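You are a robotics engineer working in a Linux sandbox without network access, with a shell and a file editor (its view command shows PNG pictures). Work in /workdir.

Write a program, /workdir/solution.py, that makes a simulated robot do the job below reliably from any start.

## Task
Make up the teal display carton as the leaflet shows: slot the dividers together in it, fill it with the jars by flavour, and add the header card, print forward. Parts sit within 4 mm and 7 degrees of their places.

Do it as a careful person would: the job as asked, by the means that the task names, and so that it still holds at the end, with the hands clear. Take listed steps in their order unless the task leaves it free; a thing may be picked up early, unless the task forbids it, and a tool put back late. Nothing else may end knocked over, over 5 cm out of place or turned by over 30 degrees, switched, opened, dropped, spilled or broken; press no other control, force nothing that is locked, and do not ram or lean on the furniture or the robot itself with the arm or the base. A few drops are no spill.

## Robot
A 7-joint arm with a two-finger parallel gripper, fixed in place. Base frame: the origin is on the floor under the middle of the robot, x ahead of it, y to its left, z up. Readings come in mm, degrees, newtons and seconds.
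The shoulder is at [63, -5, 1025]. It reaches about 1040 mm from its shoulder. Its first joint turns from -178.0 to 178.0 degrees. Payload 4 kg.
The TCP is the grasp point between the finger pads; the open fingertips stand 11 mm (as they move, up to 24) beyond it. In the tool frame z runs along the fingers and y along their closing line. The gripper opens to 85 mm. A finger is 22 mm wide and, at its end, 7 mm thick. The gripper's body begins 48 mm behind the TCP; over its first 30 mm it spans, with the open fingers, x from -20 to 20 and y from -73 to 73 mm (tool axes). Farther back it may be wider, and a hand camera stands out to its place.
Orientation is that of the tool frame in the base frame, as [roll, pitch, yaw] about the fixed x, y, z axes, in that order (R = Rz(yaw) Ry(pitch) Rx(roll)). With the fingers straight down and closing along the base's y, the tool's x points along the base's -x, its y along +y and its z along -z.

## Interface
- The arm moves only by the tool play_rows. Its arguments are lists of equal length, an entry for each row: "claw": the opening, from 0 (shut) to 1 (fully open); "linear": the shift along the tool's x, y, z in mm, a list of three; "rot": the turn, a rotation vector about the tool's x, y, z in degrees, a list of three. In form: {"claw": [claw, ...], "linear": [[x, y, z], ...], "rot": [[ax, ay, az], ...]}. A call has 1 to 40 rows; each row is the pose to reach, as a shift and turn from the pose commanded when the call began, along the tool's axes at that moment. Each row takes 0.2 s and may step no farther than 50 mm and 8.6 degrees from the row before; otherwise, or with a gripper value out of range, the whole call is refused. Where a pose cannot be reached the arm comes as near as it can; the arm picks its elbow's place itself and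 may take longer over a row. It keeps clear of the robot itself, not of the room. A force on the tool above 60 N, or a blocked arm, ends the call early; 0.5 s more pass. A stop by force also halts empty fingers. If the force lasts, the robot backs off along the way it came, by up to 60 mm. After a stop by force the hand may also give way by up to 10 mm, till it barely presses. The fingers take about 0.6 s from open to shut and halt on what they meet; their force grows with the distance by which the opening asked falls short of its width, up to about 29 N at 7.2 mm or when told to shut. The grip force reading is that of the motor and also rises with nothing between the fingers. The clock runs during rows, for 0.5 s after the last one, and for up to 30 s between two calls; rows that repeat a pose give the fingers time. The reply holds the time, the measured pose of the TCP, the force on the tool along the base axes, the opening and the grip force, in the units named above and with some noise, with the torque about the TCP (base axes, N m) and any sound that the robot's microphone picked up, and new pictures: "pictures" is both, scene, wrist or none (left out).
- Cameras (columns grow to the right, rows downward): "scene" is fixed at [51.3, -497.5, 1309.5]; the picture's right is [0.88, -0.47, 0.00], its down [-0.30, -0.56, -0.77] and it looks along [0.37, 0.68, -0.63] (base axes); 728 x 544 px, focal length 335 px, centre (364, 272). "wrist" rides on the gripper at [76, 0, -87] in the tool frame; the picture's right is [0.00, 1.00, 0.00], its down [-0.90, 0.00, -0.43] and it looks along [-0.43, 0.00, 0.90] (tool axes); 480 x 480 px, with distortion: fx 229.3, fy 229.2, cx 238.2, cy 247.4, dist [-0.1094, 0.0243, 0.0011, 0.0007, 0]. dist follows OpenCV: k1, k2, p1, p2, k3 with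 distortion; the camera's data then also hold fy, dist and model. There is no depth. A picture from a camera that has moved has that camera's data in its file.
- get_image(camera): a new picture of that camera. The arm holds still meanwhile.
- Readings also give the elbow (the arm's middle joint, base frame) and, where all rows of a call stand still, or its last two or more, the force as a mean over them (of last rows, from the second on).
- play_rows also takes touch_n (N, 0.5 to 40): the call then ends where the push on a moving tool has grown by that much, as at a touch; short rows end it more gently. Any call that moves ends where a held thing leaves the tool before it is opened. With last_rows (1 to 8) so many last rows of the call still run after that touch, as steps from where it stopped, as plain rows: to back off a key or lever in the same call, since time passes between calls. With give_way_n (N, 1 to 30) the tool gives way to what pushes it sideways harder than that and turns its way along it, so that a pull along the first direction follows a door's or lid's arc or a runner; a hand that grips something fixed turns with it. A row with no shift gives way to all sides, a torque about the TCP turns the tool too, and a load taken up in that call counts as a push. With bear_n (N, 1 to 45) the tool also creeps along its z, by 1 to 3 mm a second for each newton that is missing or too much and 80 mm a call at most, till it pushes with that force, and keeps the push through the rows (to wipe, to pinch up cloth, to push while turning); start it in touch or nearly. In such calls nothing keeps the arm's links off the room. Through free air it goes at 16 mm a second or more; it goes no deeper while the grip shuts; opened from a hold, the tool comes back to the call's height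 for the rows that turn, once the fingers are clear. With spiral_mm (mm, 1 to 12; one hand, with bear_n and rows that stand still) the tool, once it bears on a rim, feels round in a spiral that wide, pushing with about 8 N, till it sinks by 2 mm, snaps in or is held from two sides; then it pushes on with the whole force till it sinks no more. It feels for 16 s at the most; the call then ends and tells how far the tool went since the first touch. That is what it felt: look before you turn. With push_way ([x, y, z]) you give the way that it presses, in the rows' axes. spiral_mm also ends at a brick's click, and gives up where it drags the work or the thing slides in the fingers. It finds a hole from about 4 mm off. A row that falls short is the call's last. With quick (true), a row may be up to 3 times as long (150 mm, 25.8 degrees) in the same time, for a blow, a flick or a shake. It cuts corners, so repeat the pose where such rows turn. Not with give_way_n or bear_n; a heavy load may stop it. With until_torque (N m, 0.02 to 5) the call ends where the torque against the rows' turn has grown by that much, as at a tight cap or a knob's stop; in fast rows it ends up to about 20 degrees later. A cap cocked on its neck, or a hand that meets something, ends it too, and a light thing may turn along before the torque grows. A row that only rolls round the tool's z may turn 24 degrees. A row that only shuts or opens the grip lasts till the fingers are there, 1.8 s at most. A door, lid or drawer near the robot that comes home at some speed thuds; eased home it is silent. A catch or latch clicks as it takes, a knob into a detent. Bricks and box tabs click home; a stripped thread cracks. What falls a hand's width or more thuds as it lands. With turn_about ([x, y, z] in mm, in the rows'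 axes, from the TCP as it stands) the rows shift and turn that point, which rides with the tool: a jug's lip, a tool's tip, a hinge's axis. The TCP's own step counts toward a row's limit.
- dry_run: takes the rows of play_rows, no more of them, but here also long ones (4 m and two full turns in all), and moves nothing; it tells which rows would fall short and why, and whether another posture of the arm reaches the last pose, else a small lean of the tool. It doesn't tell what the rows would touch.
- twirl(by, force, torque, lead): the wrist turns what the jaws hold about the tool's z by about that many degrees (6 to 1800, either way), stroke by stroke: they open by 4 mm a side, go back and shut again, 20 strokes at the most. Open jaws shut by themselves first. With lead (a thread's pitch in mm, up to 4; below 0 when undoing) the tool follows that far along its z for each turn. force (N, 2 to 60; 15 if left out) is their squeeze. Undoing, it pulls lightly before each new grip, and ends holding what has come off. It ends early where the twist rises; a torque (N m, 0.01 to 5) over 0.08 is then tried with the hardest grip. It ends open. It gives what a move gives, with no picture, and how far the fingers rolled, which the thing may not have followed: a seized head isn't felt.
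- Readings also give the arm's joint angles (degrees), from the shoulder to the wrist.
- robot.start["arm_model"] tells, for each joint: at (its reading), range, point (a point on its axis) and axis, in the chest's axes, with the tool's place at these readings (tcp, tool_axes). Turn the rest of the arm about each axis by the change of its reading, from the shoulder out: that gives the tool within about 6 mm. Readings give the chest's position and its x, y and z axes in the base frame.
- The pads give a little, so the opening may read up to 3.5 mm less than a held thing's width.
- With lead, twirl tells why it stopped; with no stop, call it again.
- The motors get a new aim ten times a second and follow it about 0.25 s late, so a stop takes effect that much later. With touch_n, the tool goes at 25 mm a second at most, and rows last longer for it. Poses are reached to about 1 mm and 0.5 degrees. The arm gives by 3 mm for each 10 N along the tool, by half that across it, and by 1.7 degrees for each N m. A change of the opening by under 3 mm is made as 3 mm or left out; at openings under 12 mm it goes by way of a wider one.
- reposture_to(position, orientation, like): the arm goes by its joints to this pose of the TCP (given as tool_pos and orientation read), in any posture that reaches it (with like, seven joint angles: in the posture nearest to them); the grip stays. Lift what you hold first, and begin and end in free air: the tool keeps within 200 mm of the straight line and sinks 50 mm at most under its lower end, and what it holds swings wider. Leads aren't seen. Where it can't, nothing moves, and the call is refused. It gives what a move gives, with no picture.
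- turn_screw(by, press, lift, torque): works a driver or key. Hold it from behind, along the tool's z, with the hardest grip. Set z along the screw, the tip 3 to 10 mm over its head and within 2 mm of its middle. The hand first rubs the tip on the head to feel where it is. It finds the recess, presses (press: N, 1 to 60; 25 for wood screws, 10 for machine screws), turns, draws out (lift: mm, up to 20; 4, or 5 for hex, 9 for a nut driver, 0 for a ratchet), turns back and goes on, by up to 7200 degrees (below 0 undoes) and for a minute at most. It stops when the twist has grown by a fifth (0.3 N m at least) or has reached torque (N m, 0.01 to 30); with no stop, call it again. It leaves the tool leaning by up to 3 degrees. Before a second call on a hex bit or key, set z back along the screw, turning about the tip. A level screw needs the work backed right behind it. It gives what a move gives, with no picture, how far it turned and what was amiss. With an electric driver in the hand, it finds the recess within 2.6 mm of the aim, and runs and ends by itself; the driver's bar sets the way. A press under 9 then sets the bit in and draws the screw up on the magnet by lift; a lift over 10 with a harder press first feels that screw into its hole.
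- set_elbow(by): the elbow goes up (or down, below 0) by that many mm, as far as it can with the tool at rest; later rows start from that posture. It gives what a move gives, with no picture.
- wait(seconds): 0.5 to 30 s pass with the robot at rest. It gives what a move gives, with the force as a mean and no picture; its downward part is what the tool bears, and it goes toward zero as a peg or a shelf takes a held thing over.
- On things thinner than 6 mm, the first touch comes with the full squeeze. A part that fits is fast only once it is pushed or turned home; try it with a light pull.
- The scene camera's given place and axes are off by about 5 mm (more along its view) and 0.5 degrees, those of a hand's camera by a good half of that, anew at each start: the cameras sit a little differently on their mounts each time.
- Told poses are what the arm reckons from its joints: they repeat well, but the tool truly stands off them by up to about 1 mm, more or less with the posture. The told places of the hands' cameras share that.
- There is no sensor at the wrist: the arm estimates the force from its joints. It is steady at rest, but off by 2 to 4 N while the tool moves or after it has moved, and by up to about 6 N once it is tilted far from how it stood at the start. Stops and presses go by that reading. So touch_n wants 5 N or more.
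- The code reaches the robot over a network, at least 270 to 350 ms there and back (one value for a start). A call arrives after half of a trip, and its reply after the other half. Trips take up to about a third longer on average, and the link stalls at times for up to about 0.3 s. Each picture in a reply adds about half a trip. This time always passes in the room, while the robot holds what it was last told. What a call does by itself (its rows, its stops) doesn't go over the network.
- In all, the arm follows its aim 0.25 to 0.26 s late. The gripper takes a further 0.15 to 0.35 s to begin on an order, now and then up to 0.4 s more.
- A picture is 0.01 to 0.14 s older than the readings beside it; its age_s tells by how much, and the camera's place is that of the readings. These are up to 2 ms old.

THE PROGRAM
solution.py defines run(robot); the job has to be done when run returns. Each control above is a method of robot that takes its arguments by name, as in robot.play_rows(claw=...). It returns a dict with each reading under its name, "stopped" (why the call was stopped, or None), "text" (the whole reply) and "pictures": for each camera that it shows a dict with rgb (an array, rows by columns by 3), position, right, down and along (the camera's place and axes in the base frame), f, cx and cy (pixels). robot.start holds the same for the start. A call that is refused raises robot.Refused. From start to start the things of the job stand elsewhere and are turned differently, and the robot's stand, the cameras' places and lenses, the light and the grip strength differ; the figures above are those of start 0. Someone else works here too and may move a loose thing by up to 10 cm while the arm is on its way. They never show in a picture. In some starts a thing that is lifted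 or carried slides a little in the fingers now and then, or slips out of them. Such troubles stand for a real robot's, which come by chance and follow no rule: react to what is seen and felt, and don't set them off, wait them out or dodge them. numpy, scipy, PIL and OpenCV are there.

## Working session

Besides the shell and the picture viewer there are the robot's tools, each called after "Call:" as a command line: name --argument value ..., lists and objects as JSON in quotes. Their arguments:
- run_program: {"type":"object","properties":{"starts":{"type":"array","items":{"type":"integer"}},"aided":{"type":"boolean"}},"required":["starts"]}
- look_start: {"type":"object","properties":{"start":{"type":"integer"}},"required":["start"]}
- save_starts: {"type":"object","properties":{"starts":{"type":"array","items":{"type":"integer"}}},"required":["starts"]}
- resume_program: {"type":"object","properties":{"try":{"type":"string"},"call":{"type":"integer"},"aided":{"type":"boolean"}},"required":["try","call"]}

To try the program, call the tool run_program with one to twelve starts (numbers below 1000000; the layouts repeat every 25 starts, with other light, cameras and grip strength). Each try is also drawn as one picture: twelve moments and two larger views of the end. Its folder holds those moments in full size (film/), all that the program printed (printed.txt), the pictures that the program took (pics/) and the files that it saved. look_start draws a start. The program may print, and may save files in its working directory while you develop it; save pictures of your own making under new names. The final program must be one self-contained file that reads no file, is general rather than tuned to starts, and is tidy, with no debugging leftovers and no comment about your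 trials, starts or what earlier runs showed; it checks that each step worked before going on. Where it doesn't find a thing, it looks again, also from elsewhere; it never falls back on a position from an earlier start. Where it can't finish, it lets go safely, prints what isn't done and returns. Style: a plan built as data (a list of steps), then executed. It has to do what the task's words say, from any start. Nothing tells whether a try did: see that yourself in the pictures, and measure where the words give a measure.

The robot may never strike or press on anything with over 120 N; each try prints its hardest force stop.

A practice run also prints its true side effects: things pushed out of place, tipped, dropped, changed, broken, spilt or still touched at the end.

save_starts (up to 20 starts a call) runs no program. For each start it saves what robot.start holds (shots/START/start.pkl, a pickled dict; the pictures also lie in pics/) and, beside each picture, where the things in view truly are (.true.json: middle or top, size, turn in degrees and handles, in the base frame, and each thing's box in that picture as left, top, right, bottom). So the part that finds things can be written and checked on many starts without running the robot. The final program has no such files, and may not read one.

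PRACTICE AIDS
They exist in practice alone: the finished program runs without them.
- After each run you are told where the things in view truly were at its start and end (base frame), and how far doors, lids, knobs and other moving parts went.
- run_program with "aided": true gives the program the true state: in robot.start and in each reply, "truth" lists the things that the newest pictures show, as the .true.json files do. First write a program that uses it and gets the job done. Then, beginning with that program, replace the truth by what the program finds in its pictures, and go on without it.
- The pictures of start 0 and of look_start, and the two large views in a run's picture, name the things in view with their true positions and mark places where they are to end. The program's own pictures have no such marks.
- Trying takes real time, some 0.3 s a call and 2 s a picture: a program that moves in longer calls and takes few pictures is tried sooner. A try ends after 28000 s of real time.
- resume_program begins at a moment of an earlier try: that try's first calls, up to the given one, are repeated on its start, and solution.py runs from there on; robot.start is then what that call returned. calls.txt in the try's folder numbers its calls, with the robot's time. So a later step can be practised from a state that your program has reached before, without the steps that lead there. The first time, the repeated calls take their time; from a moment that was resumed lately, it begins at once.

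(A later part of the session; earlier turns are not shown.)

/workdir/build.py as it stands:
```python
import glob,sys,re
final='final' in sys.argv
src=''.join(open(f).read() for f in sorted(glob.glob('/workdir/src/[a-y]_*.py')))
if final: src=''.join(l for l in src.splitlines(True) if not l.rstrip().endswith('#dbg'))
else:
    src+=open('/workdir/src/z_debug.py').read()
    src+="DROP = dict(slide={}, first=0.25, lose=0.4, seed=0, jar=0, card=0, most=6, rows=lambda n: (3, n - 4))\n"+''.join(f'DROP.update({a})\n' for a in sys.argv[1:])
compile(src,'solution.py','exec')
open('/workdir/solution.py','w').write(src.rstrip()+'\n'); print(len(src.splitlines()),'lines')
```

```bash
cd /workdir && cp solution.py dev/solution_ok2.py && cp -r src src_v10 && wc -l src/*.py && cat src/g_packing.py
```

```text
   122 src/a_geometry.py
   151 src/b_things.py
   661 src/c_vision.py
   189 src/d_arm.py
   247 src/e_planning.py
   301 src/f_looking.py
   559 src/g_packing.py
   105 src/z_debug.py
  2335 total
# ------------------------------------------------------------------ packing

@dataclass
class Slot:
    """How a card is fed into a slot, one corner after the other."""
    depth: float
    span: float     # between the two corners
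    sway: float     # each corner sways sideways so far as it advances, until it catches
    entry: tuple    # the first corner advances between two places, given as (along, height, skew of the card),
    push: float     # and is then pushed so far against its end of the slot, to make room for the second
    snag: float     # a corner that is pushed up with this force has stayed on the rim
    rest: tuple     # a place beside the slot that bears the whole card,
    probe: float    # which is felt for so far below where it should be met

    def frame(self, along, first, second):
        """The card's frame from the slot's mouth, with each corner given as (across, height)."""
        (across, height), (yaw, cant) = np.add(first, second) / 2, np.degrees(np.subtract(second, first) / self.span)
        return pose((along, across, height), yaw, cant)

    def swaying(self, start, end, swings):
        count = 8 * swings + 1 if self.sway else 5
        return list(zip(self.sway * np.sin(np.arange(count) * np.pi / 4), np.linspace(start, end, count)))

    def first_corner(self):
        (lead, height, skew), end = self.entry
        path = ([(0, (lead, z, skew)) for z in np.arange(6, height, -3)] + self.swaying(*self.entry, 8)
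                + [(0, place) for place in np.linspace(end, (-self.push, -6, 0), 8)])
        return [self.frame(x, (y, z), (y + aside, z + 11)) for y, (x, z, aside) in path]

    def second_corner(self, along):
        """It sinks slowly, for a corner that presses on the rim drags the light carton along as it sways."""
        sinking = self.swaying((along, 3), (along - self.push / 5, -2.7), 22)
        return ([self.frame(x, (0, -6), (y, z)) for y, (x, z) in sinking]
                + [self.frame(along, (0, z), (0, z)) for z in (-6, -7.5, -9)])


SLOTS = {"brown": Slot(ENTRY, 174, 1.7, ((8.5, -7, 22), (-2, -7, 22)), 5, 3.3, (0, -4.5, 0), 10),
         "white": Slot(ENTRY, 164, 0.0, ((4, 2.5, 0), (4, -5, 0)), 3, 3.3, (9, 8, 0), 10),
         "header": Slot(ENTRY, 160, 3.2, ((6, 2.5, 0), (6, -3.5, 0)), 3, 5.0, (0, -4, 0), 10)}
BLOCK_SLOT = Slot(BLOCK[2] - BLOCK_FLOOR, BLOCK[0], 3.2, ((0, 2.5, 0), (0, -3.5, 0)), 0, 6.0, (0, 9, 0), 25)
CORNER_RESTS = [pose(yaw=yaw) @ pose((0, y, CARTON[2])) for yaw in range(45, 360, 90) for y in (-70, 70)]
ATTEMPTS = 9


class Packer(Scout):
    """Carries out the steps of the plan."""

    def __init__(self, robot):
        super().__init__(robot)
        self.taken = None           # the part that was picked up and is not yet set down, as it stood before
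        self.jams = 0               # how often it has failed to go in
        self.block_drawn = False

    # Gripping and letting go.

    def rise(self, height, look=False):
        self.arm.move(self.arm.within_reach(raised(self.arm.aim, height)), step=10, look=look)
        self.check_hold()

    def height_over(self, hand):
        return origin(self.arm.hand)[2] - origin(hand)[2]

    def grasp(self, hand, part):
        """Comes down on a part from above and shuts the fingers on it."""
        arm, width, opening = self.arm, part.size[1], self.arm.claw
        if not arm.lower(hand):
            self.rise(50)
            raise Setback(f"the fingers met something on their way to the {part.name}")
        arm.grip(0.0)
        self.sag = SAG
        dbg('grasp', part.name, arm.opening)  #dbg
        if not max(width - 5, 1.0) < arm.opening < width + 2.5:
            self.let_go(opening)
            raise Setback(f"the fingers did not shut on the {part.name}")

    def let_go(self, opening, look=False):
        self.arm.grip(opening)
        self.held = None
        self.rise(90 if look else 50, look)

    def leave_packed(self, goal, opening):
        """Lets go of a part in the carton and makes sure that it is in its place."""
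        self.let_go(opening, look=True)
        self.bench.contents.append(goal)
        if not self.shown_packed(goal) and self.not_packed([goal]):
            self.bench.contents.remove(goal)
            raise Setback(f"the {goal.name} is not in its place")
        self.taken = None

    def put_back(self):
        """Sets the held part down in the block or on the table."""
        arm, bench, part = self.arm, self.bench, self.taken
        if part.kind in CARDS:
            self.stow_card(SPARE_SLOTS if part.kind == "header" else bench.empty_slots())
            return
        hand = part.seat @ inverse(self.held.seat)
        self.travel(raised(hand, JAR[2] + HOVER))
        arm.lower(raised(hand, -5), force=6)
        self.check_hold()
        self.let_go(JAR_OPENING)
        (bench.jars if part.seat[2, 2] > 0.99 else bench.strays).append(part)
        self.taken = None

    # Cards.

    def card_view(self, card, turns, slants):
        """A view of the upper part of a card, given as a solid."""
        self.arm.claw = CARD_OPENING
        return self.inspect(apply(card.frame, Z * (card.size[2] - 15)), yaw_of(card.frame) + np.array(turns), slants, 230)

    def grasp_card(self, card, holder, seats, solids):
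        """Measures a card in the block and grips it in a way that also suits one of the seats of a holder."""
        arm, bench = self.arm, self.bench
        side = self.card_view(card.solid(bench.block), (90, 120, 60), (22, 14))
        self.sight_block([side], card)
        grip = card_placing(arm, holder, seats, card_grips(arm, bench, card, bench.block), solids)
        if grip.hand is None:
            raise Setback(f"the {card.name} is out of reach")
        grip.hand = deepened(card.kind, grip.hand)
        above = card.size[2] + 38 - origin(grip.hand)[2]
        self.sight_block([side, self.travel(raised(bench.block @ card.seat @ grip.hand, above), look=True)], card)
        self.grasp(bench.block @ card.seat @ grip.hand, card)
        return grip

    def hold_card(self, kind, hand):
        """Notes the hand's frame in that of the held card.  The deeper the grip, the farther the card can slide."""
        self.held, self.sag = Part(kind, inverse(hand)), max(SAG, CARDS[kind][2] - origin(hand)[2])
        self.check_hold()

    def pick_card(self, kind, holder, seats):
        """Draws a card out of the block."""
        arm, bench, card = self.arm, self.bench, self.bench.card(kind)
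        grip = self.grasp_card(card, holder, seats, bench.solids(card))
        hand = inverse(bench.block @ card.seat) @ arm.hand
        self.hold_card(kind, pose(origin(hand) * (1, 0, 1), angles(grip.hand)[0], angles(hand)[1]))
        self.taken, self.jams = card, 0
        bench.stock.remove(card)
        straight = bench.block @ upright(card.seat) @ grip.hand
        arm.play(arm.line(arm.aim, straight, 4) + arm.line(straight, raised(straight, 2 * BLOCK_SLOT.depth), 8))
        self.check_hold()

    def bring_card(self, holder, seats, depth):
        """Carries the held card over the handiest of a holder's seats, which it returns, and takes a picture."""
        lift = depth + HOVER + self.sag
        grip = card_placing(self.arm, holder, seats, [Grip(0, inverse(self.held.seat))], self.bench.solids(), lift)
        if grip.hand is None:
            raise Setback(f"the place for the {self.held.name} is out of reach")
        self.travel(raised(holder @ grip.seat @ grip.hand, lift), look=True)
        dbg('HELD', self.held.kind, self.arm.hand @ self.held.seat @ pose(Z * self.held.size[2] / 2))  #dbg
        return grip.seat

    def square_card(self, rest, probe):
        """Presses the held card's edge on a rest until it is square in the fingers, and grips it anew if it has slid."""
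        arm, hand, slid = self.arm, rest @ inverse(self.held.seat), 0.0
        for _ in range(5):
            arm.lower(raised(hand, -probe), step=2, force=16 if self.jams else 11)
            self.check_hold()
            settled, slid = abs(self.height_over(hand) - slid) < 1.5, self.height_over(hand)
            dbg('squared', slid)  #dbg
            if slid < 6 - probe:
                self.back_out(rest, "sits askew in the fingers")
            if settled and slid > 7:
                arm.grip(CARD_OPENING)
                arm.lower(hand)
                arm.grip(0.0)
                settled, slid = False, self.height_over(hand)
            self.rise(10, look=True)
            if settled:
                break
        self.hold_card(self.held.kind, raised(inverse(self.held.seat), slid))
        if self.held.kind != "header":
            self.sight_divider()

    def measure_divider(self, goal):
        """Finds out afresh how a divider sits in the fingers: by touch across a corner of the carton, then by sight."""
        arm, bench = self.arm, self.bench
        others = replace(bench, carton=None).solids()
        rests = [rest for rest in CORNER_RESTS if clearance(outline(Part(goal.kind, bench.carton @ rest)), others) > 8]
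        self.square_card(bench.carton @ self.bring_card(bench.carton, rests, 0), 25)
        self.bring_card(bench.carton, seats_of(goal), ENTRY)
        view = self.travel(arm.within_reach(pose(Z * HOVER - 45 * heading(yaw_of(arm.aim))) @ arm.aim), look=True)
        if self.sight_divider():
            dbg('end', card_shift(view, self.held.solid(arm.hand)))  #dbg
            self.held.seat = self.held.seat @ pose(X * card_shift(view, self.held.solid(arm.hand)))

    def choose_first_corner(self, seat):
        """The first corner nudges the carton: it is to nudge it back, or toward the robot.  Returns the divider's seat."""
        carton = self.bench.carton
        astray = self.drift + 8 * heading(self.arm.azimuth(origin(carton)))
        turn = pose(yaw=0 if (carton @ seat)[:3, 0] @ astray > 0 else 180)
        self.held.seat = self.held.seat @ turn
        return seat @ turn

    def feed(self, seat, slot, frames, unloaded, look=False):
        """Takes the held card through frames at a slot's mouth.  Tells whether it went freely."""
        arm = self.arm
        path = [raised(seat, slot.depth) @ frame @ inverse(self.held.seat) for frame in frames]
        went = arm.play(arm.line(arm.aim, path[0], 3, 1) + path, look, touch_n=11)
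        self.check_hold()
        dbg('fed', arm.push - unloaded)  #dbg
        return went and arm.push - unloaded < slot.snag + 0.5 * self.jams

    def slot_in(self, locate, slot):
        """Feeds the held card into a slot.  Tells whether it went home.  locate gives the seat from the latest picture."""
        arm, unloaded = self.arm, self.arm.push
        if self.jams:
            slot = replace(slot, sway=max(slot.sway, 1.7) * (-1) ** self.jams, push=1.5 * slot.push)
        self.square_card(raised(locate(), slot.depth) @ pose(slot.rest), slot.probe)
        seat = locate()
        if self.feed(seat, slot, slot.first_corner(), unloaded, look=True):
            seat = locate(-max(slot.push - 1.5, 0) * seat[:3, 0])
            along = origin(inverse(seat) @ arm.aim @ self.held.seat)[0]
            dbg('along', along)  #dbg
            if along < 2.2 and self.feed(seat, slot, slot.second_corner(min(along, -slot.push / 5)), unloaded):
                arm.feel(raised(seat @ inverse(self.held.seat), -3.5), force=10)
                self.check_hold()
        dbg('slot_in short', self.held.kind, self.height_over(seat @ inverse(self.held.seat)))  #dbg
        return -1.6 < self.height_over(seat @ inverse(self.held.seat)) < 3

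    def back_out(self, rim, trouble):
        """Lifts the held card clear of a rim, however it may hang by now."""
        self.jams, self.sag = self.jams + 1, SWING
        self.rise(SWING + HOVER / 2 - self.height_over(rim @ inverse(self.held.seat)))
        raise Jam(f"the {self.held.name} {trouble}")

    def wedged(self):
        """Whether the carton comes along when the held divider is lifted a little.  If so, it is set down again."""
        self.rise(15, look=True)
        carton = self.bench.carton
        stayed, lifted = self.carton_near(carton), fit_carton(self.arm.view, raised(carton, 11), self.in_the_way(), rise=4)
        dbg('wedged', stayed.share, lifted.share, origin(lifted.frame)[2] - self.bench.table)  #dbg
        if lifted < stayed or origin(lifted.frame)[2] < self.bench.table + 7:
            return False
        self.arm.feel(raised(self.arm.aim, -15))
        return True

    def press_home(self, seat):
        """Lets go of a divider that is wedged in the carton and presses its ends down with shut fingers."""
        arm, bench, proud = self.arm, self.bench, {}
        self.let_go(CARD_OPENING, look=True)
        arm.grip(0.0)
        for along in (-CELL, CELL, -CELL):
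            hand = min((bench.carton @ seat @ pose((along, 0, ENTRY), yaw, tilt) @ pose(Z * fingertip(0))
                        for tilt in (0, 15, -15, 30, -30) for yaw in (0, 180)),
                       key=lambda hand: hand_cost(arm, hand, 60, hand_points(0), bench.solids(), -10))
            self.travel(raised(hand, 60))
            arm.lower(raised(hand, -3), force=12)
            proud[along] = self.height_over(hand)
        dbg('proud', *proud.values())  #dbg
        if max(proud.values()) > 3:
            self.rise(60)
            raise Setback(f"the {self.taken.name} stands askew in the carton")

    def add_card(self, goal):
        """A card that has jammed may have turned in the fingers: a divider is measured, the header is gripped anew."""
        bench, slot = self.bench, SLOTS[goal.kind]
        if self.held and self.arm.claw:
            self.stand_up()
        if self.held and self.jams and goal is HEADER:
            self.put_back()
        elif self.held and self.jams:
            self.measure_divider(goal)
        if not self.held:
            self.pick_card(goal.kind, bench.carton, seats_of(goal))
        seat = self.bring_card(bench.carton, seats_of(goal), ENTRY)
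        if goal is not HEADER:
            seat = self.choose_first_corner(seat)
        if not self.slot_in(lambda *pushed: self.sight_carton(*pushed) @ seat, slot):
            if goal is HEADER or not self.wedged():
                self.back_out(raised(bench.carton @ seat, ENTRY), "did not go in")
            self.press_home(seat)
        self.leave_packed(goal, CARD_OPENING)

    def stow_card(self, slots):
        """Stands the held card in one of the block's slots."""
        bench = self.bench
        seat = self.bring_card(bench.block, slots, BLOCK_SLOT.depth)
        if not self.slot_in(lambda *pushed: bench.block @ seat, BLOCK_SLOT):
            self.back_out(raised(bench.block @ seat, BLOCK_SLOT.depth), "did not go in")
        self.let_go(CARD_OPENING)
        self.find_card()

    def set_header_aside(self):
        """Moves the header to the front of the block: next to it the hand has no room over the last divider."""
        if not self.held:
            if origin(self.bench.card("header").seat)[1] < -BLOCK_PITCH / 2:
                return
            self.pick_card("header", self.bench.block, SPARE_SLOTS)
        self.stow_card(SPARE_SLOTS)

    def draw_block(self):
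        """Where the header is out of reach, draws the block a little nearer by the divider in its middle."""
        arm, bench = self.arm, self.bench
        pull, turn = (0, 0) if self.block_drawn else block_draw(arm, bench)
        dbg('block_draw', pull, turn)  #dbg
        if not pull:
            return
        card, path = bench.card("white"), block_path(bench.block, pull, turn)
        grip = self.grasp_card(card, path[-1], [card.seat], [])
        self.block_drawn = True
        arm.play([block @ card.seat @ grip.hand for block in path], touch_n=12)
        block = arm.hand @ inverse(card.seat @ grip.hand)
        bench.block = pose((*origin(block)[:2], bench.table), yaw_of(block))
        self.let_go(CARD_OPENING)

    def seek_card(self, holder, seat, slot, shifts):
        """Looks from the side and from above for a card in its seat or right under where it was held."""
        kind, held = self.taken.kind, inverse(holder @ seat) @ self.missed_at
        under = Part(kind, seat @ pose(origin(held) * (1, 1, 0), wrap(2 * yaw_of(held)) / 2)).solid(holder)
        views = [self.card_view(under, (90, 120, 60, -90, -120, -60), slants) for slants in ((33, 22), (0,))]
        fit = search_card(views, kind, [holder @ seat, under.frame], shifts, slot.span, slot.depth, self.bench.solids())
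        dbg('seek_card', fit.share, inverse(holder) @ fit.frame, fit.frame @ pose(Z * under.size[2] / 2))  #dbg
        return Part(kind, inverse(holder) @ fit.frame) if fit.share > 0.5 else None

    def find_card(self, goal=None):
        """Finds a card that has left the fingers.  Unless it is in the block or in its place, it is taken up again."""
        bench = self.bench
        if goal and gap(self.missed_at, bench.carton)[0] < gap(self.missed_at, bench.block)[0]:
            card = self.seek_card(bench.carton, goal.seat, SLOTS[goal.kind], (-9, 0, 9))
            if card and card.lies_along(goal.seat):
                bench.contents.append(goal)
                self.taken = None
            elif card:
                self.retake_card(replace(card, seat=bench.carton @ card.seat), goal)
        else:
            seat = min(bench.empty_slots(), key=lambda slot: gap(self.missed_at, bench.block @ slot)[0])
            if card := self.seek_card(bench.block, seat, BLOCK_SLOT, range(-30, 31, 10)):
                bench.stock.append(replace(card, seat=seat @ pose(X * card.middle[0])) if card.lies_along(seat) else card)
                self.taken = None
        if self.taken and not self.held:
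            if self.taken.kind == "header":
                raise Setback(f"the {self.taken.name} has fallen where it cannot be picked up")
            card = self.sight_fallen(self.taken.kind)
            if not self.retake_card(card, goal):
                self.lift_by_edges(card)

    def retake_card(self, card, goal):
        """Takes up a card that stands askew, if the fingers have room at its faces.  Tells whether it did."""
        arm, bench = self.arm, self.bench
        grip = card_placing(arm, bench.carton, seats_of(goal), face_grips(arm, bench, card), bench.solids())
        if grip.hand is None:
            return False
        hand, arm.claw = card.seat @ grip.hand, CARD_OPENING
        self.travel(arm.within_reach(card.seat @ raised(grip.hand, 60)))
        arm.feel(hand)
        self.grasp(hand, card)
        self.hold_card(card.kind, grip.hand)
        self.jams += 1
        self.rise(ENTRY + HOVER)
        return True

    def lift_by_edges(self, card):
        """Takes up a divider that lies flat.  The fingertips reach as deep as they can, and farther as they shut."""
        arm = self.arm
        grip = min(edge_grips(arm, self.bench, card), default=None)
        if grip is None:
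            raise Setback(f"the {card.name} has fallen where it cannot be picked up")
        hand, width = card.seat @ grip.hand, width_across(card.kind, grip.hand)
        dbg('edges', grip.cost, origin(grip.hand), hand, width)  #dbg
        arm.claw = width + EDGE_ROOM
        self.travel(hand @ pose(Z * 45))
        if not arm.feel(hand @ pose(-Z * 5), force=6):
            arm.move(arm.aim @ pose(Z * (fingertip(width) - fingertip(arm.claw))))
        arm.grip(width - EDGE_SQUEEZE)
        dbg('edge grip', inverse(hand) @ arm.hand, arm.opening)  #dbg
        if arm.opening < arm.claw + 1.0:
            self.let_go(width + EDGE_ROOM)
            raise Setback(f"the fingers did not shut on the {card.name}")
        self.held, self.sag = replace(card, seat=inverse(arm.hand) @ card.seat), SAG
        self.check_hold()
        self.rise(ENTRY + HOVER)

    def stand_up(self):
        """Lays the divider that is held by its edges across the carton, and scoops it up by its faces."""
        arm, card = self.arm, self.held
        hand, path = bridge(arm, self.bench, card)
        if hand is None:
            raise Setback(f"there is no room to turn the {card.name} up")
        dbg('bridge', inverse(self.bench.carton) @ hand @ card.seat)  #dbg
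        self.travel(raised(hand, HOVER + 2 * SAG))
        arm.lower(hand, force=6)
        self.check_hold()
        self.let_go(JAR_RELEASE)
        arm.claw = SCOOP_OPENING
        self.travel(path[0])
        if not arm.play(path, touch_n=8):
            arm.move(path[0], step=10)
            raise Setback(f"the fingers met something on their way to the {card.name}")
        arm.grip(0.0)
        self.hold_card(card.kind, pose(Z * card.size[2]))
        self.jams += 1
        self.rise(ENTRY)

    # Jars.

    def grasp_jar(self, jar, hand, opening, holder=np.eye(4)):
        """Measures a standing jar from close by and grips it.  Returns its frame."""
        self.arm.claw = JAR_OPENING
        above, top = raised(holder @ jar.seat @ hand @ pose(-15 * X), 55), apply(holder @ jar.seat, Z * JAR[2])
        shift = self.lid_shift(self.travel(above, look=True), jar, holder)
        if shift is None:
            shift = self.lid_shift(self.inspect(top, yaw_of(above) + np.array([60, -60]), (8, 20), 220), jar, holder)
            if shift is None:
                raise Setback(f"the {jar.name} is not where it was")
            self.travel(above)
        if opening != JAR_OPENING:
            self.arm.grip(opening)
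        self.grasp(pose(shift) @ holder @ jar.seat @ hand, jar)
        return pose(shift) @ holder @ jar.seat

    def pick_jar(self, goal):
        arm, bench = self.arm, self.bench
        for opening in (JAR_OPENING, JAR_RELEASE):
            grips = {jar: jar_grip(arm, bench, jar, goal, opening) for jar in bench.jars if jar.kind == goal.kind}
            jar = min(grips, key=grips.get, default=None)
            if jar and np.isfinite(grips[jar].cost):
                jar.seat = self.grasp_jar(jar, grips[jar].hand, opening)
                self.held, self.taken = Part(jar.kind, inverse(grips[jar].hand)), jar
                bench.jars.remove(jar)
                return
        raise Setback(f"no {goal.name} is within reach")

    def right_jar(self, jar, rooms):
        """Takes a stray jar to a free spot, if the hand finds one of the given amounts of room.  Tells whether it did."""
        arm, bench = self.arm, self.bench
        self.sight_stray(jar)
        grip = next((grip for room in rooms if (grip := rescue_grip(arm, bench, jar, room)).hand is not None), None)
        dbg('rescue', *([grip.cost, grip.hand, jar.seat @ grip.hand, grip.seat, grip.seat @ grip.hand] if grip else []))  #dbg
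        if grip is None:
            return False
        arm.claw = STRAY_OPENING
        self.travel(raised(jar.seat @ grip.hand, JAR[2]))
        self.grasp(jar.seat @ grip.hand, jar)
        self.held, self.taken = Part(jar.kind, inverse(grip.hand)), Part(jar.kind, grip.seat)
        bench.strays.remove(jar)
        self.put_back()
        return True

    def right_jars(self, goal):
        """Rights the stray jars.  One that is hemmed in, and neither needed yet nor in the way, may wait for more room."""
        bench, waiting = self.bench, []
        for _ in range(ATTEMPTS):
            for jar in [jar for jar in bench.strays if jar not in waiting]:
                needed = jar.kind == goal.kind and all(other.kind != goal.kind for other in bench.jars)
                if not self.right_jar(jar, (1, -4, -10) if needed or bench.on_carton(jar) else (1,)):
                    waiting.append(jar)
        if any(map(bench.on_carton, bench.strays)):
            raise Setback("a jar lies on the carton where it cannot be gripped")

    def add_jar(self, goal):
        arm, bench = self.arm, self.bench
        if not self.held:
            self.right_jars(goal)
            self.pick_jar(goal)
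        hold = inverse(self.held.seat)
        hand = goal.seat @ pose(yaw=jar_placing(arm, bench, goal, hold)[1]) @ hold
        self.travel(raised(bench.carton @ hand, JAR[2] + HOVER), look=True)
        dbg('HELD', self.held.kind, self.arm.hand @ self.held.seat @ pose(Z * self.held.size[2] / 2))  #dbg
        arm.lower(raised(self.sight_carton() @ hand, -1.5))
        self.check_hold()
        short = self.height_over(bench.carton @ hand)
        dbg('jar short', short)  #dbg
        if short > HOVER:
            self.rise(JAR[2] + HOVER - short)
            self.put_back()
            raise Jam(f"the {goal.name} did not go in")
        self.leave_packed(goal, JAR_RELEASE)

    # The carton.

    def drag_carton(self, shift):
        """Slides the filled carton over the table by its middle jar."""
        arm, bench = self.arm, self.bench
        jar = min((part for part in bench.contents if part.kind in COLUMNS), key=lambda p: np.linalg.norm(origin(p.seat)))
        hold = jar_hold(6)
        yaw = best_heading(arm, bench.carton @ jar.seat, hold, np.arange(0, 360, 7.5), JAR_RELEASE, bench.solids(jar), -1)[1]
        self.grasp_jar(jar, pose(yaw=yaw) @ hold, JAR_RELEASE, bench.carton)
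        start = arm.hand
        arm.feel(pose(shift + 2 * unit(shift) + Z) @ arm.aim, force=20)
        moved = (origin(arm.hand) - origin(start)) * (1, 1, 0) - 2 * unit(shift)
        arm.move(pose(-2 * unit(shift) - Z) @ arm.aim)
        bench.carton, self.drift = pose(moved) @ bench.carton, self.drift + moved
        self.let_go(JAR_RELEASE)
        self.check_display()

    def draw_carton(self):
        shift = carton_draw(self.arm, self.bench)
        dbg('carton_draw', shift)  #dbg
        if shift.any():
            self.drag_carton(shift)

    def return_carton(self):
        dbg('drift', self.drift)  #dbg
        if np.linalg.norm(self.drift) > 30:
            self.drag_carton(-self.drift)

    # Steps.

    def take_stock(self, goal):
        """Finds out afresh where things are.  A part may have fallen right into its place."""
        bench = self.bench
        if self.held and self.held.kind in CARDS:
            self.relocate_carton(origin(bench.carton))
            return
        if self.held:
            self.put_back()
        self.withdraw()
        self.survey()
        if self.taken and self.taken.kind in CARDS:
            self.find_card(goal)
            return
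        self.taken = None
        for jar in list(bench.strays):
            if goal and gap(jar.seat, bench.carton @ goal.seat)[0] < 10 and not self.not_packed([goal]):
                bench.strays.remove(jar)
                bench.contents.append(goal)

    def do(self, step):
        """Tries a step until it has worked.  Tells whether it has."""
        dbg('=====', step.text)  #dbg
        unsure = False
        for attempt in range(ATTEMPTS):
            self.aside = 25 * np.sin(2.4 * attempt)
            try:
                if unsure and self.bench.block is not None:
                    self.take_stock(step.part)
                if step.part not in self.bench.contents:
                    getattr(self, step.action)(*[step.part] if step.part else [])
                return True
            except (Setback, self.robot.Refused) as setback:
                print(f"Could not {step.text}: {setback}")
                unsure = not isinstance(setback, Jam)
        return False

    def lay_down(self):
        """Lets go of the held part as low as it can over the freest spot, on the table or in the carton."""
        arm, bench = self.arm, self.bench
        spot = origin(replace(bench, spots=bench.spots + [bench.carton]).free_spots()[0])
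        with suppress(Setback):
            self.travel(arm.within_reach(pose(spot + Z * 270, arm.azimuth(spot))))
        arm.lower(raised(arm.aim, bench.table + 30 - origin(arm.aim)[2]), force=6)
        self.let_go(JAR_RELEASE)

    def stand_down(self):
        """Sets down whatever is still held and takes the hand clear."""
        for set_down in (self.put_back, self.put_back, self.lay_down):
            with suppress(Setback, self.robot.Refused):
                if self.held:
                    set_down()
        self.rise(max(self.bench.table + 320 - origin(self.arm.aim)[2], 0))


def run(robot):
    robot = Recorder(robot)  #dbg
    packer = Packer(robot)
    undone = list(itertools.dropwhile(packer.do, PLAN))
    packer.stand_down()
    print("Not done: " + "; ".join(step.text for step in undone) if undone else "The display is made up.")
```

View /workdir/runs/056_start736/film.png

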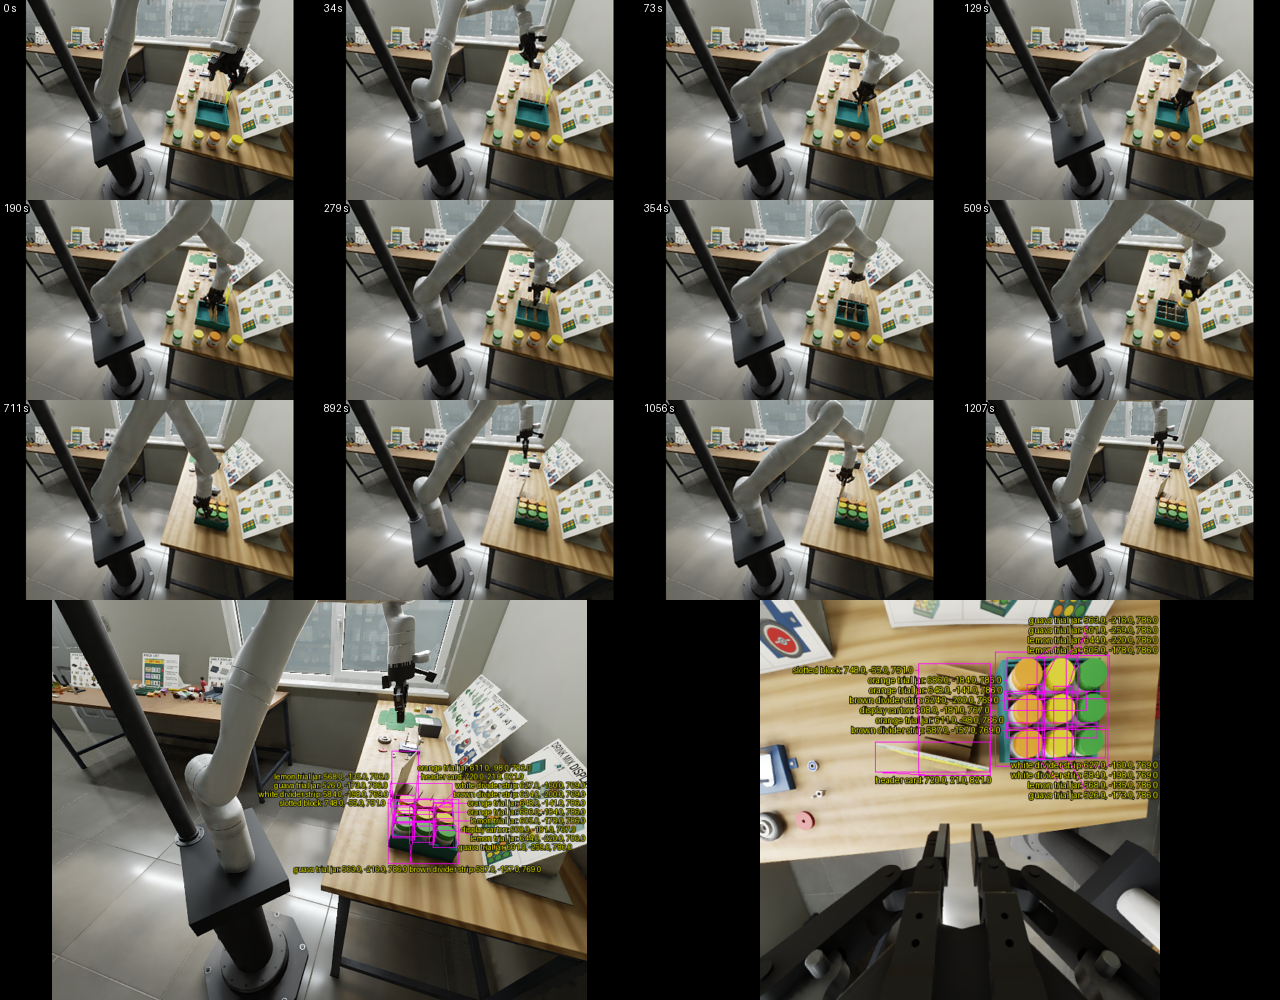

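```bash
cd /workdir && python3 build.py && cat src/f_looking.py
```

```text
2336 lines
# ------------------------------------------------------------------ looking

# Wide views, as: turn from the carton's azimuth, distance short of the carton, tilt of the hand.
LOOKOUTS = ((0, 170, 35), (30, 170, 35), (-3, 290, 4), (-22, 170, 35), (-30, 300, 6),
            (25, 260, 8), (42, 110, 35), (18, 60, 40), (-14, 60, 35))
# Close views of the carton, as: turn of the hand from its azimuth, slant of the line of sight.
CARTON_VIEWS = ((70, 18), (70, -12), (0, -8), (-70, -12), (-70, 18))
# Rounds of views of a fallen divider, as: how far along its way, turns of the hand, slant of the line of sight.
FALL_VIEWS = ((0.7, (80, 0, -80), 28), (0.15, (-110, -40, 40, 110), 36), (0.45, (75, 10, -75), 40),
              (1.0, (-110, -35, 35, 110), 28), (0.5, (80, -10, -80), 36))


class Scout:
    """Takes the hand about the bench and keeps track of the things on it."""

    def __init__(self, robot):
        self.robot, self.arm, self.bench = robot, Arm(robot), Bench()
        self.held = None            # the part in the fingers, with its frame in the hand's
        self.last_held = None       # its frame when it was last felt there
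        self.missed_at = None       # and the frame that it should have had when it was missed
        self.sag = SAG              # how much lower than that it may hang
        self.cast = 0.0             # how far the light shifts the hues of the lids
        self.drift = np.zeros(3)    # how far the work has shifted the carton
        self.aside = 0.0            # by how much views are turned, so that each attempt at a step sees things anew

    def route(self, goal):
        arm = self.arm
        points = [hand_points(max(arm.opening, arm.claw))]
        if self.held:
            points += [outline(self.held), outline(self.held) - self.sag * arm.aim[2, :3]]
        return plan_route(arm, goal, np.vstack(points), self.bench, 30 if self.held else 42)

    def withdraw(self):
        """Takes the empty hand high up and the arm back to its ready posture."""
        arm = self.arm
        high = arm.within_reach(raised(arm.aim, max(self.bench.table + 330 - origin(arm.aim)[2], 0)))
        if not any(arm.play(self.route(high)) for _ in range(2)):
            raise Setback("the hand did not get clear of the bench")
        arm.face(arm.azimuth(origin(arm.aim)))

    def travel(self, goal, look=False):
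        arm = self.arm
        if not self.held and arm.contorted():
            self.withdraw()
        elif not self.held:
            arm.raise_elbow()
        arrived = arm.play(self.route(goal), look)
        self.check_hold()
        if not arrived:
            raise Setback("the hand did not get where it should")
        return arm.view

    def check_hold(self):
        arm = self.arm
        if not self.held:
            return
        self.missed_at = arm.hand @ self.held.seat
        if arm.opening < max(self.held.size[1] - 10, arm.claw + 1.0) or "left the tool" in str(arm.reply["stopped"]):
            name, self.held = self.held.name, None
            raise Setback(f"the {name} has slipped out of the fingers")
        self.last_held = self.missed_at

    def in_the_way(self, without=None):
        """The solids that may hide something from the hand's camera."""
        tall = [solid for solid in self.bench.parts(without) if solid.size[2] > CARTON[2]]
        return tall + ([self.held.solid(self.arm.hand)] if self.held else [])

    def lookout(self, near, turn, short, tilt):
        arm = self.arm
        azimuth, distance = arm.azimuth(near) + turn - self.aside / 3, np.linalg.norm((near - arm.shoulder)[:2])
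        place = arm.shoulder * (1, 1, 0) + heading(azimuth) * max(distance - short, 320) + Z * (self.bench.table + 350)
        return self.travel(arm.within_reach(pose(place, azimuth + self.aside, tilt)), look=True)

    def inspect(self, target, yaws, slants, distance):
        """A close view of a target from the easiest of the given directions; earlier ones are preferred."""
        arm, solids, points = self.arm, self.bench.solids(), hand_points(self.arm.claw)
        hands = [arm.within_reach(arm.viewpoint(target, yaw + self.aside, slant, distance + more))
                 for more in (0, 40, 90) for slant in slants for yaw in yaws]
        costs = [arm.strain(hand) + crowding(clearance(apply(hand, points), solids), 8) + 4 * k / len(hands)
                 for k, hand in enumerate(hands)]
        return self.travel(hands[int(np.argmin(costs))], look=True)

    def spot_carton(self):
        """Roughly where the carton is, from the fixed camera or else from a look round."""
        near = spot_carton(View(self.robot.get_image(camera="scene")["pictures"]["scene"]))
        for azimuth in (0, -50, -100, 50, 100, 150):
            if near is None:
                self.arm.face(azimuth)
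                near = spot_carton(self.lookout(self.arm.shoulder + heading(azimuth) * 600, 0, 170, 35))
        if near is None:
            raise Setback("the carton is not in sight")
        return near

    def note_carton(self, view, near):
        """Finds the carton in a view, turned as nearly as it can be as before.  Tells whether it did."""
        bench = self.bench
        found = search_carton(view, near * (1, 1, 0), bench.table)
        rise, least = (5.0, 0.3) if bench.carton is None else (0.01, 0.5)
        if found is not None and bench.carton is not None:
            found = found @ pose(yaw=90 * round((yaw_of(bench.carton) - yaw_of(found)) / 90))
        fit = max((fit_carton(view, guess, [part.solid(guess) for part in bench.contents if part.size[2] > CARTON[2]], rise=rise)
                   for guess in (bench.carton, found) if guess is not None), default=Fit(0))
        dbg('note_carton', fit.frame, fit.share)  #dbg
        if fit.share > least:
            bench.carton = fit.frame
        return fit.share > least

    def relocate_carton(self, near):
        """Finds the carton in a wide view, which it returns."""
        for lookout in LOOKOUTS:
            if self.note_carton(self.lookout(near, *lookout), near):
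                return self.arm.view
        raise Setback("the carton is not in sight")

    def measure_carton(self):
        """Finds the empty carton and its front, and how the hand's camera sits on its mount."""
        arm, bench = self.arm, self.bench
        near = self.spot_carton() if bench.carton is None else origin(bench.carton)
        arm.face(arm.azimuth(near))
        arm.claw = 0.0
        views = [self.relocate_carton(near)]
        rim = apply(bench.carton, Z * CARTON[2])
        for turn, slant in CARTON_VIEWS:
            hand = arm.viewpoint(rim, arm.azimuth(rim) + turn + self.aside, slant, 255)
            views.append(self.travel(arm.within_reach(hand), look=True))
        turned = [calibrate(views, bench.carton @ pose(yaw=yaw))[1] for yaw in range(0, 360, 90)]
        *_, (_, _, rival), (correction, carton, agreed) = sorted((calibrate(views, frame) for frame in turned),
                                                                 key=lambda found: found[2].mean())
        dbg('calibrated', origin(correction), turn_of(correction), carton, rival.mean(), agreed)  #dbg
        if (agreed - rival).mean() < 0.06 or agreed[1:].min() < 0.5:
            raise Setback("the views of the carton disagree")
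        arm.correction, bench.carton = correction, carton

    def note_block(self, views):
        """Finds the block where it was, or else anywhere near the carton.  Tells whether it did."""
        bench, fits = self.bench, [Fit(0)]
        yaws = np.arange(0, 360, 3) if bench.block is None else yaw_of(bench.block) + np.arange(-60, 61, 3)
        for guess in (bench.block, *search_block(views, origin(bench.carton), bench.table, bench.stock, yaws)):
            if guess is not None:
                nearest_first = sorted(views, key=lambda view: np.linalg.norm(view.eye - origin(guess)))
                block, _, agreed = fit_block(nearest_first, guess, bench.stock, [])
                fits.append(Fit(agreed.mean(), block))
        dbg('note_block', max(fits).frame, *[fit.share for fit in fits])  #dbg
        if max(fits).share > 0.4:
            bench.block = max(fits).frame
        return max(fits).share > 0.4

    def side_views(self, target, slants):
        """Close views of a target from its left and from its right."""
        turns = np.array([70, 45, 20])
        return [self.inspect(target, self.arm.azimuth(target) + side * turns, slants, 240) for side in (1, -1)]

    def loose_lids(self, views):
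        """The lids that the views show, but for those of the packed jars."""
        bench = self.bench
        filled = [part.solid(bench.carton) for part in bench.contents if part.kind in COLUMNS]
        return [lid for lid in search_lids(views, origin(bench.carton), 600, bench.table + JAR[2])
                if lid.score > 0.43 and lid.coloured and clearance(lid.place[None], filled) > 0]

    def note_jars(self, lids):
        """Notes the upright jars that are still to be packed.  Returns the lids whose flavours may be mixed up."""
        bench = self.bench
        bench.jars, bench.strays = [], []
        matches = match_lids(lids, bench.missing())
        dbg('note_jars', len(lids), *[f'{f[0]} {l.place[:2].round()} {l.score:.2f} {l.hue:.0f}+{l.doubt:.0f}' for l, f in matches])  #dbg
        for lid, flavour in matches:
            jar = Part(flavour, pose(lid.place - Z * JAR[2]))
            (bench.strays if bench.on_carton(jar) else bench.jars).append(jar)
        if len(matches) > len(ROWS):
            self.cast = np.median([lid.hue - LID_HUES[flavour] for lid, flavour in matches if flavour != "guava"])
        unclear = {lid: flavour for lid, flavour in matches if lid.unclear}
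        return list(unclear) if len({*unclear.values(), *bench.missing()}) > 1 else []

    def note_strays(self, views):
        """Searches the views for the missing jars in any attitude."""
        bench = self.bench
        for flavour in bench.missing():
            fit = JarSearch(views, LID_HUES[flavour] + self.cast).best(origin(bench.carton), 520, bench.table, bench.solids())
            dbg('note_strays', flavour, fit.share, fit.frame @ pose(Z * 42))  #dbg
            if fit.share > (0.4 if len(views) < len(LOOKOUTS) else 0.3):
                bench.strays.append(Part(flavour, fit.frame))

    def survey(self):
        """Looks over the bench, from one place after another, until all the things are found."""
        bench = self.bench
        self.arm.claw = 0.0
        views, block_seen = [self.relocate_carton(origin(bench.carton))], not bench.stock
        for lookout in LOOKOUTS[1:]:
            views.append(self.lookout(origin(bench.carton), *lookout))
            if len(views) >= 3:
                block_seen = block_seen or self.note_block(views)
                lids = self.loose_lids(views)
                if (unclear := self.note_jars(lids)) and block_seen:
                    self.note_jars([Lid(views + self.side_views(lid.place, (36, 28)), lid.place, lid.score)
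                                    if lid in unclear else lid for lid in lids])
                if len(views) >= 5:
                    self.note_strays(views)
                if block_seen and not bench.missing():
                    bench.spots = bench.spots or [jar.seat for jar in bench.jars]
                    return
        raise Setback("some jars are not in sight" if block_seen else "the cards are not in sight")

    def sight_stray(self, jar):
        """Brings a stray jar's frame up to date from two close views."""
        self.arm.claw = 0.0
        search = JarSearch(self.side_views(jar.middle, (20, 8)), LID_HUES[jar.kind] + self.cast)
        fit = search.best(jar.middle, 40, self.bench.table, self.bench.solids(jar))
        dbg('sight_stray', fit.share, fit.frame @ pose(Z * 42))  #dbg
        if fit.share < 0.42:
            raise Setback(f"the fallen {jar.name} is not where it was")
        jar.seat = fit.frame

    def sight_fallen(self, kind):
        """Searches a divider's way until it is glimpsed, then looks from all round.  Its lower face is called its back."""
        arm, bench, views, fit = self.arm, self.bench, [], Fit(0)
        arm.claw = 0.0
        for way, turns, slant in FALL_VIEWS:
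            glimpsed = fit.share > 0.45
            place = Part(kind, fit.frame).middle if glimpsed else origin(way * self.missed_at + (1 - way) * self.last_held)
            place = place * (1, 1, 0) + Z * (bench.table + 40)
            views = views[-4:] + [self.inspect(place, arm.azimuth(place) + turn * np.array([1, 0.8, 0.6]), (slant, slant - 10), 260)
                                  for turn in turns]
            fit = DividerSearch(views, kind, bench).best(place, (25, 25, 45) if glimpsed else (120, 120, 45))
            dbg('sight_fallen', fit.share, fit.frame @ pose(Z * 25))  #dbg
            if glimpsed and fit.share > 0.45:
                return Part(kind, fit.frame @ pose(yaw=180 * (fit.frame[2, 1] > 0)))
        raise Setback(f"the fallen {kind} card is not in sight")

    def carton_near(self, expected):
        """The best fit of the carton in the latest picture, at or near a frame."""
        view, solids = self.arm.view, self.in_the_way()
        fits = [fit_carton(view, expected @ pose(shift), solids) for shift in (0 * X, 7 * X, -7 * X, 7 * Y, -7 * Y)]
        return max(fits + [fit_carton(view, expected, solids, (2.5, 2))], key=lambda fit: fit.share - gap(fit.frame, expected)[0] / 100)

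    def sight_carton(self, pushed=0 * X):
        """The carton's frame, brought up to date from the latest picture.  It is expected where it was pushed."""
        bench, expected = self.bench, pose(pushed) @ self.bench.carton
        fit = self.carton_near(expected)
        dbg('sight_carton', fit.frame, 'moved', inverse(expected) @ fit.frame, fit.share)  #dbg
        if fit.share < (0.35 if gap(fit.frame, expected)[0] < 2.5 else 0.5):
            raise Setback("the carton is not where it was")
        self.drift += origin(fit.frame) - origin(bench.carton)
        bench.carton = fit.frame
        return fit.frame

    def sight_block(self, views, card):
        """Brings the block and its cards up to date from close views of one of them."""
        bench = self.bench
        block, seats, agreed = fit_block(views, bench.block, bench.stock, replace(bench, block=None).solids())
        dbg('sight_block', block, 'moved', inverse(bench.block) @ block, agreed, np.array([s[0, 3] for s in seats]), np.array([angles(s)[2] for s in seats]))  #dbg
        if agreed.mean() < 0.45 or agreed[bench.stock.index(card)] < 0.3:
            raise Setback(f"the {card.name} is not where it was")
        bench.block = block
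        for part, seat, share in zip(bench.stock, seats, agreed):
            if share > 0.45:
                part.seat = seat

    def sight_divider(self):
        """Brings the line of the held divider up to date from the latest picture.  Tells whether that shows it."""
        fit = fit_card(self.arm.view, self.held.solid(self.arm.hand))
        if fit.share > 0.7:
            self.held.seat = self.held.seat @ fit.frame
        return fit.share > 0.5

    def lid_shift(self, view, jar, holder):
        """How far a close view shows a standing jar's lid from where it should be; None if it is not there."""
        top = apply(holder @ jar.seat, Z * JAR[2])
        lids = [lid for lid in search_lids([view], top, 60, top[2])
                if np.linalg.norm(lid.place - top) < 10 and (lid.misfit(jar.kind) < 1 or not lid.coloured)]
        seen, agreed = fit_lid(view, lids[0].place) if lids else (top, 0.0)
        dbg('lid_shift', jar.kind, seen - top, agreed, *[f'{l.score:.2f} {l.hue:.0f}+{l.doubt:.0f}' for l in lids[:1]])  #dbg
        return (seen - top) * (1, 1, 0) if agreed > 0.5 else None

    def shown_packed(self, part):
        """Whether the latest picture shows a part in its place in the carton."""
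        view, carton = self.arm.view, self.bench.carton
        if part.kind in COLUMNS:
            shift = self.lid_shift(view, part, carton)
            return shift is not None and np.linalg.norm(shift) < 5
        if part.kind == "header":
            dbg('print_share', print_share(view, carton @ part.seat))  #dbg
            return print_share(view, carton @ part.seat) > 0.2
        return fit_card(view, part.solid(carton), self.in_the_way()).share > 0.4

    def not_packed(self, parts):
        """Those of the parts that no view from above, of up to three, shows in their places in the carton."""
        arm, bench = self.arm, self.bench
        arm.claw = 0.0
        middle = apply(bench.carton, Z * CARTON[2])
        for turns, slants in (((0, 45, -45), (0, -8)), ((80, 55), (-4, 6)), ((-80, -55), (6, -4))):
            if parts and self.note_carton(self.inspect(middle, arm.azimuth(middle) + np.array(turns), slants, 280), middle):
                parts = [part for part in parts if not self.shown_packed(part)]
        return parts

    def check_display(self):
        """Checks the jars and the header; the dividers, checked as they went in, are hidden between the jars."""
        amiss = self.not_packed([part for part in self.bench.contents if part.size[2] > CARTON[2]])
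        if amiss:
            raise Setback("not seen in its place: " + ", ".join(part.name for part in amiss))
```

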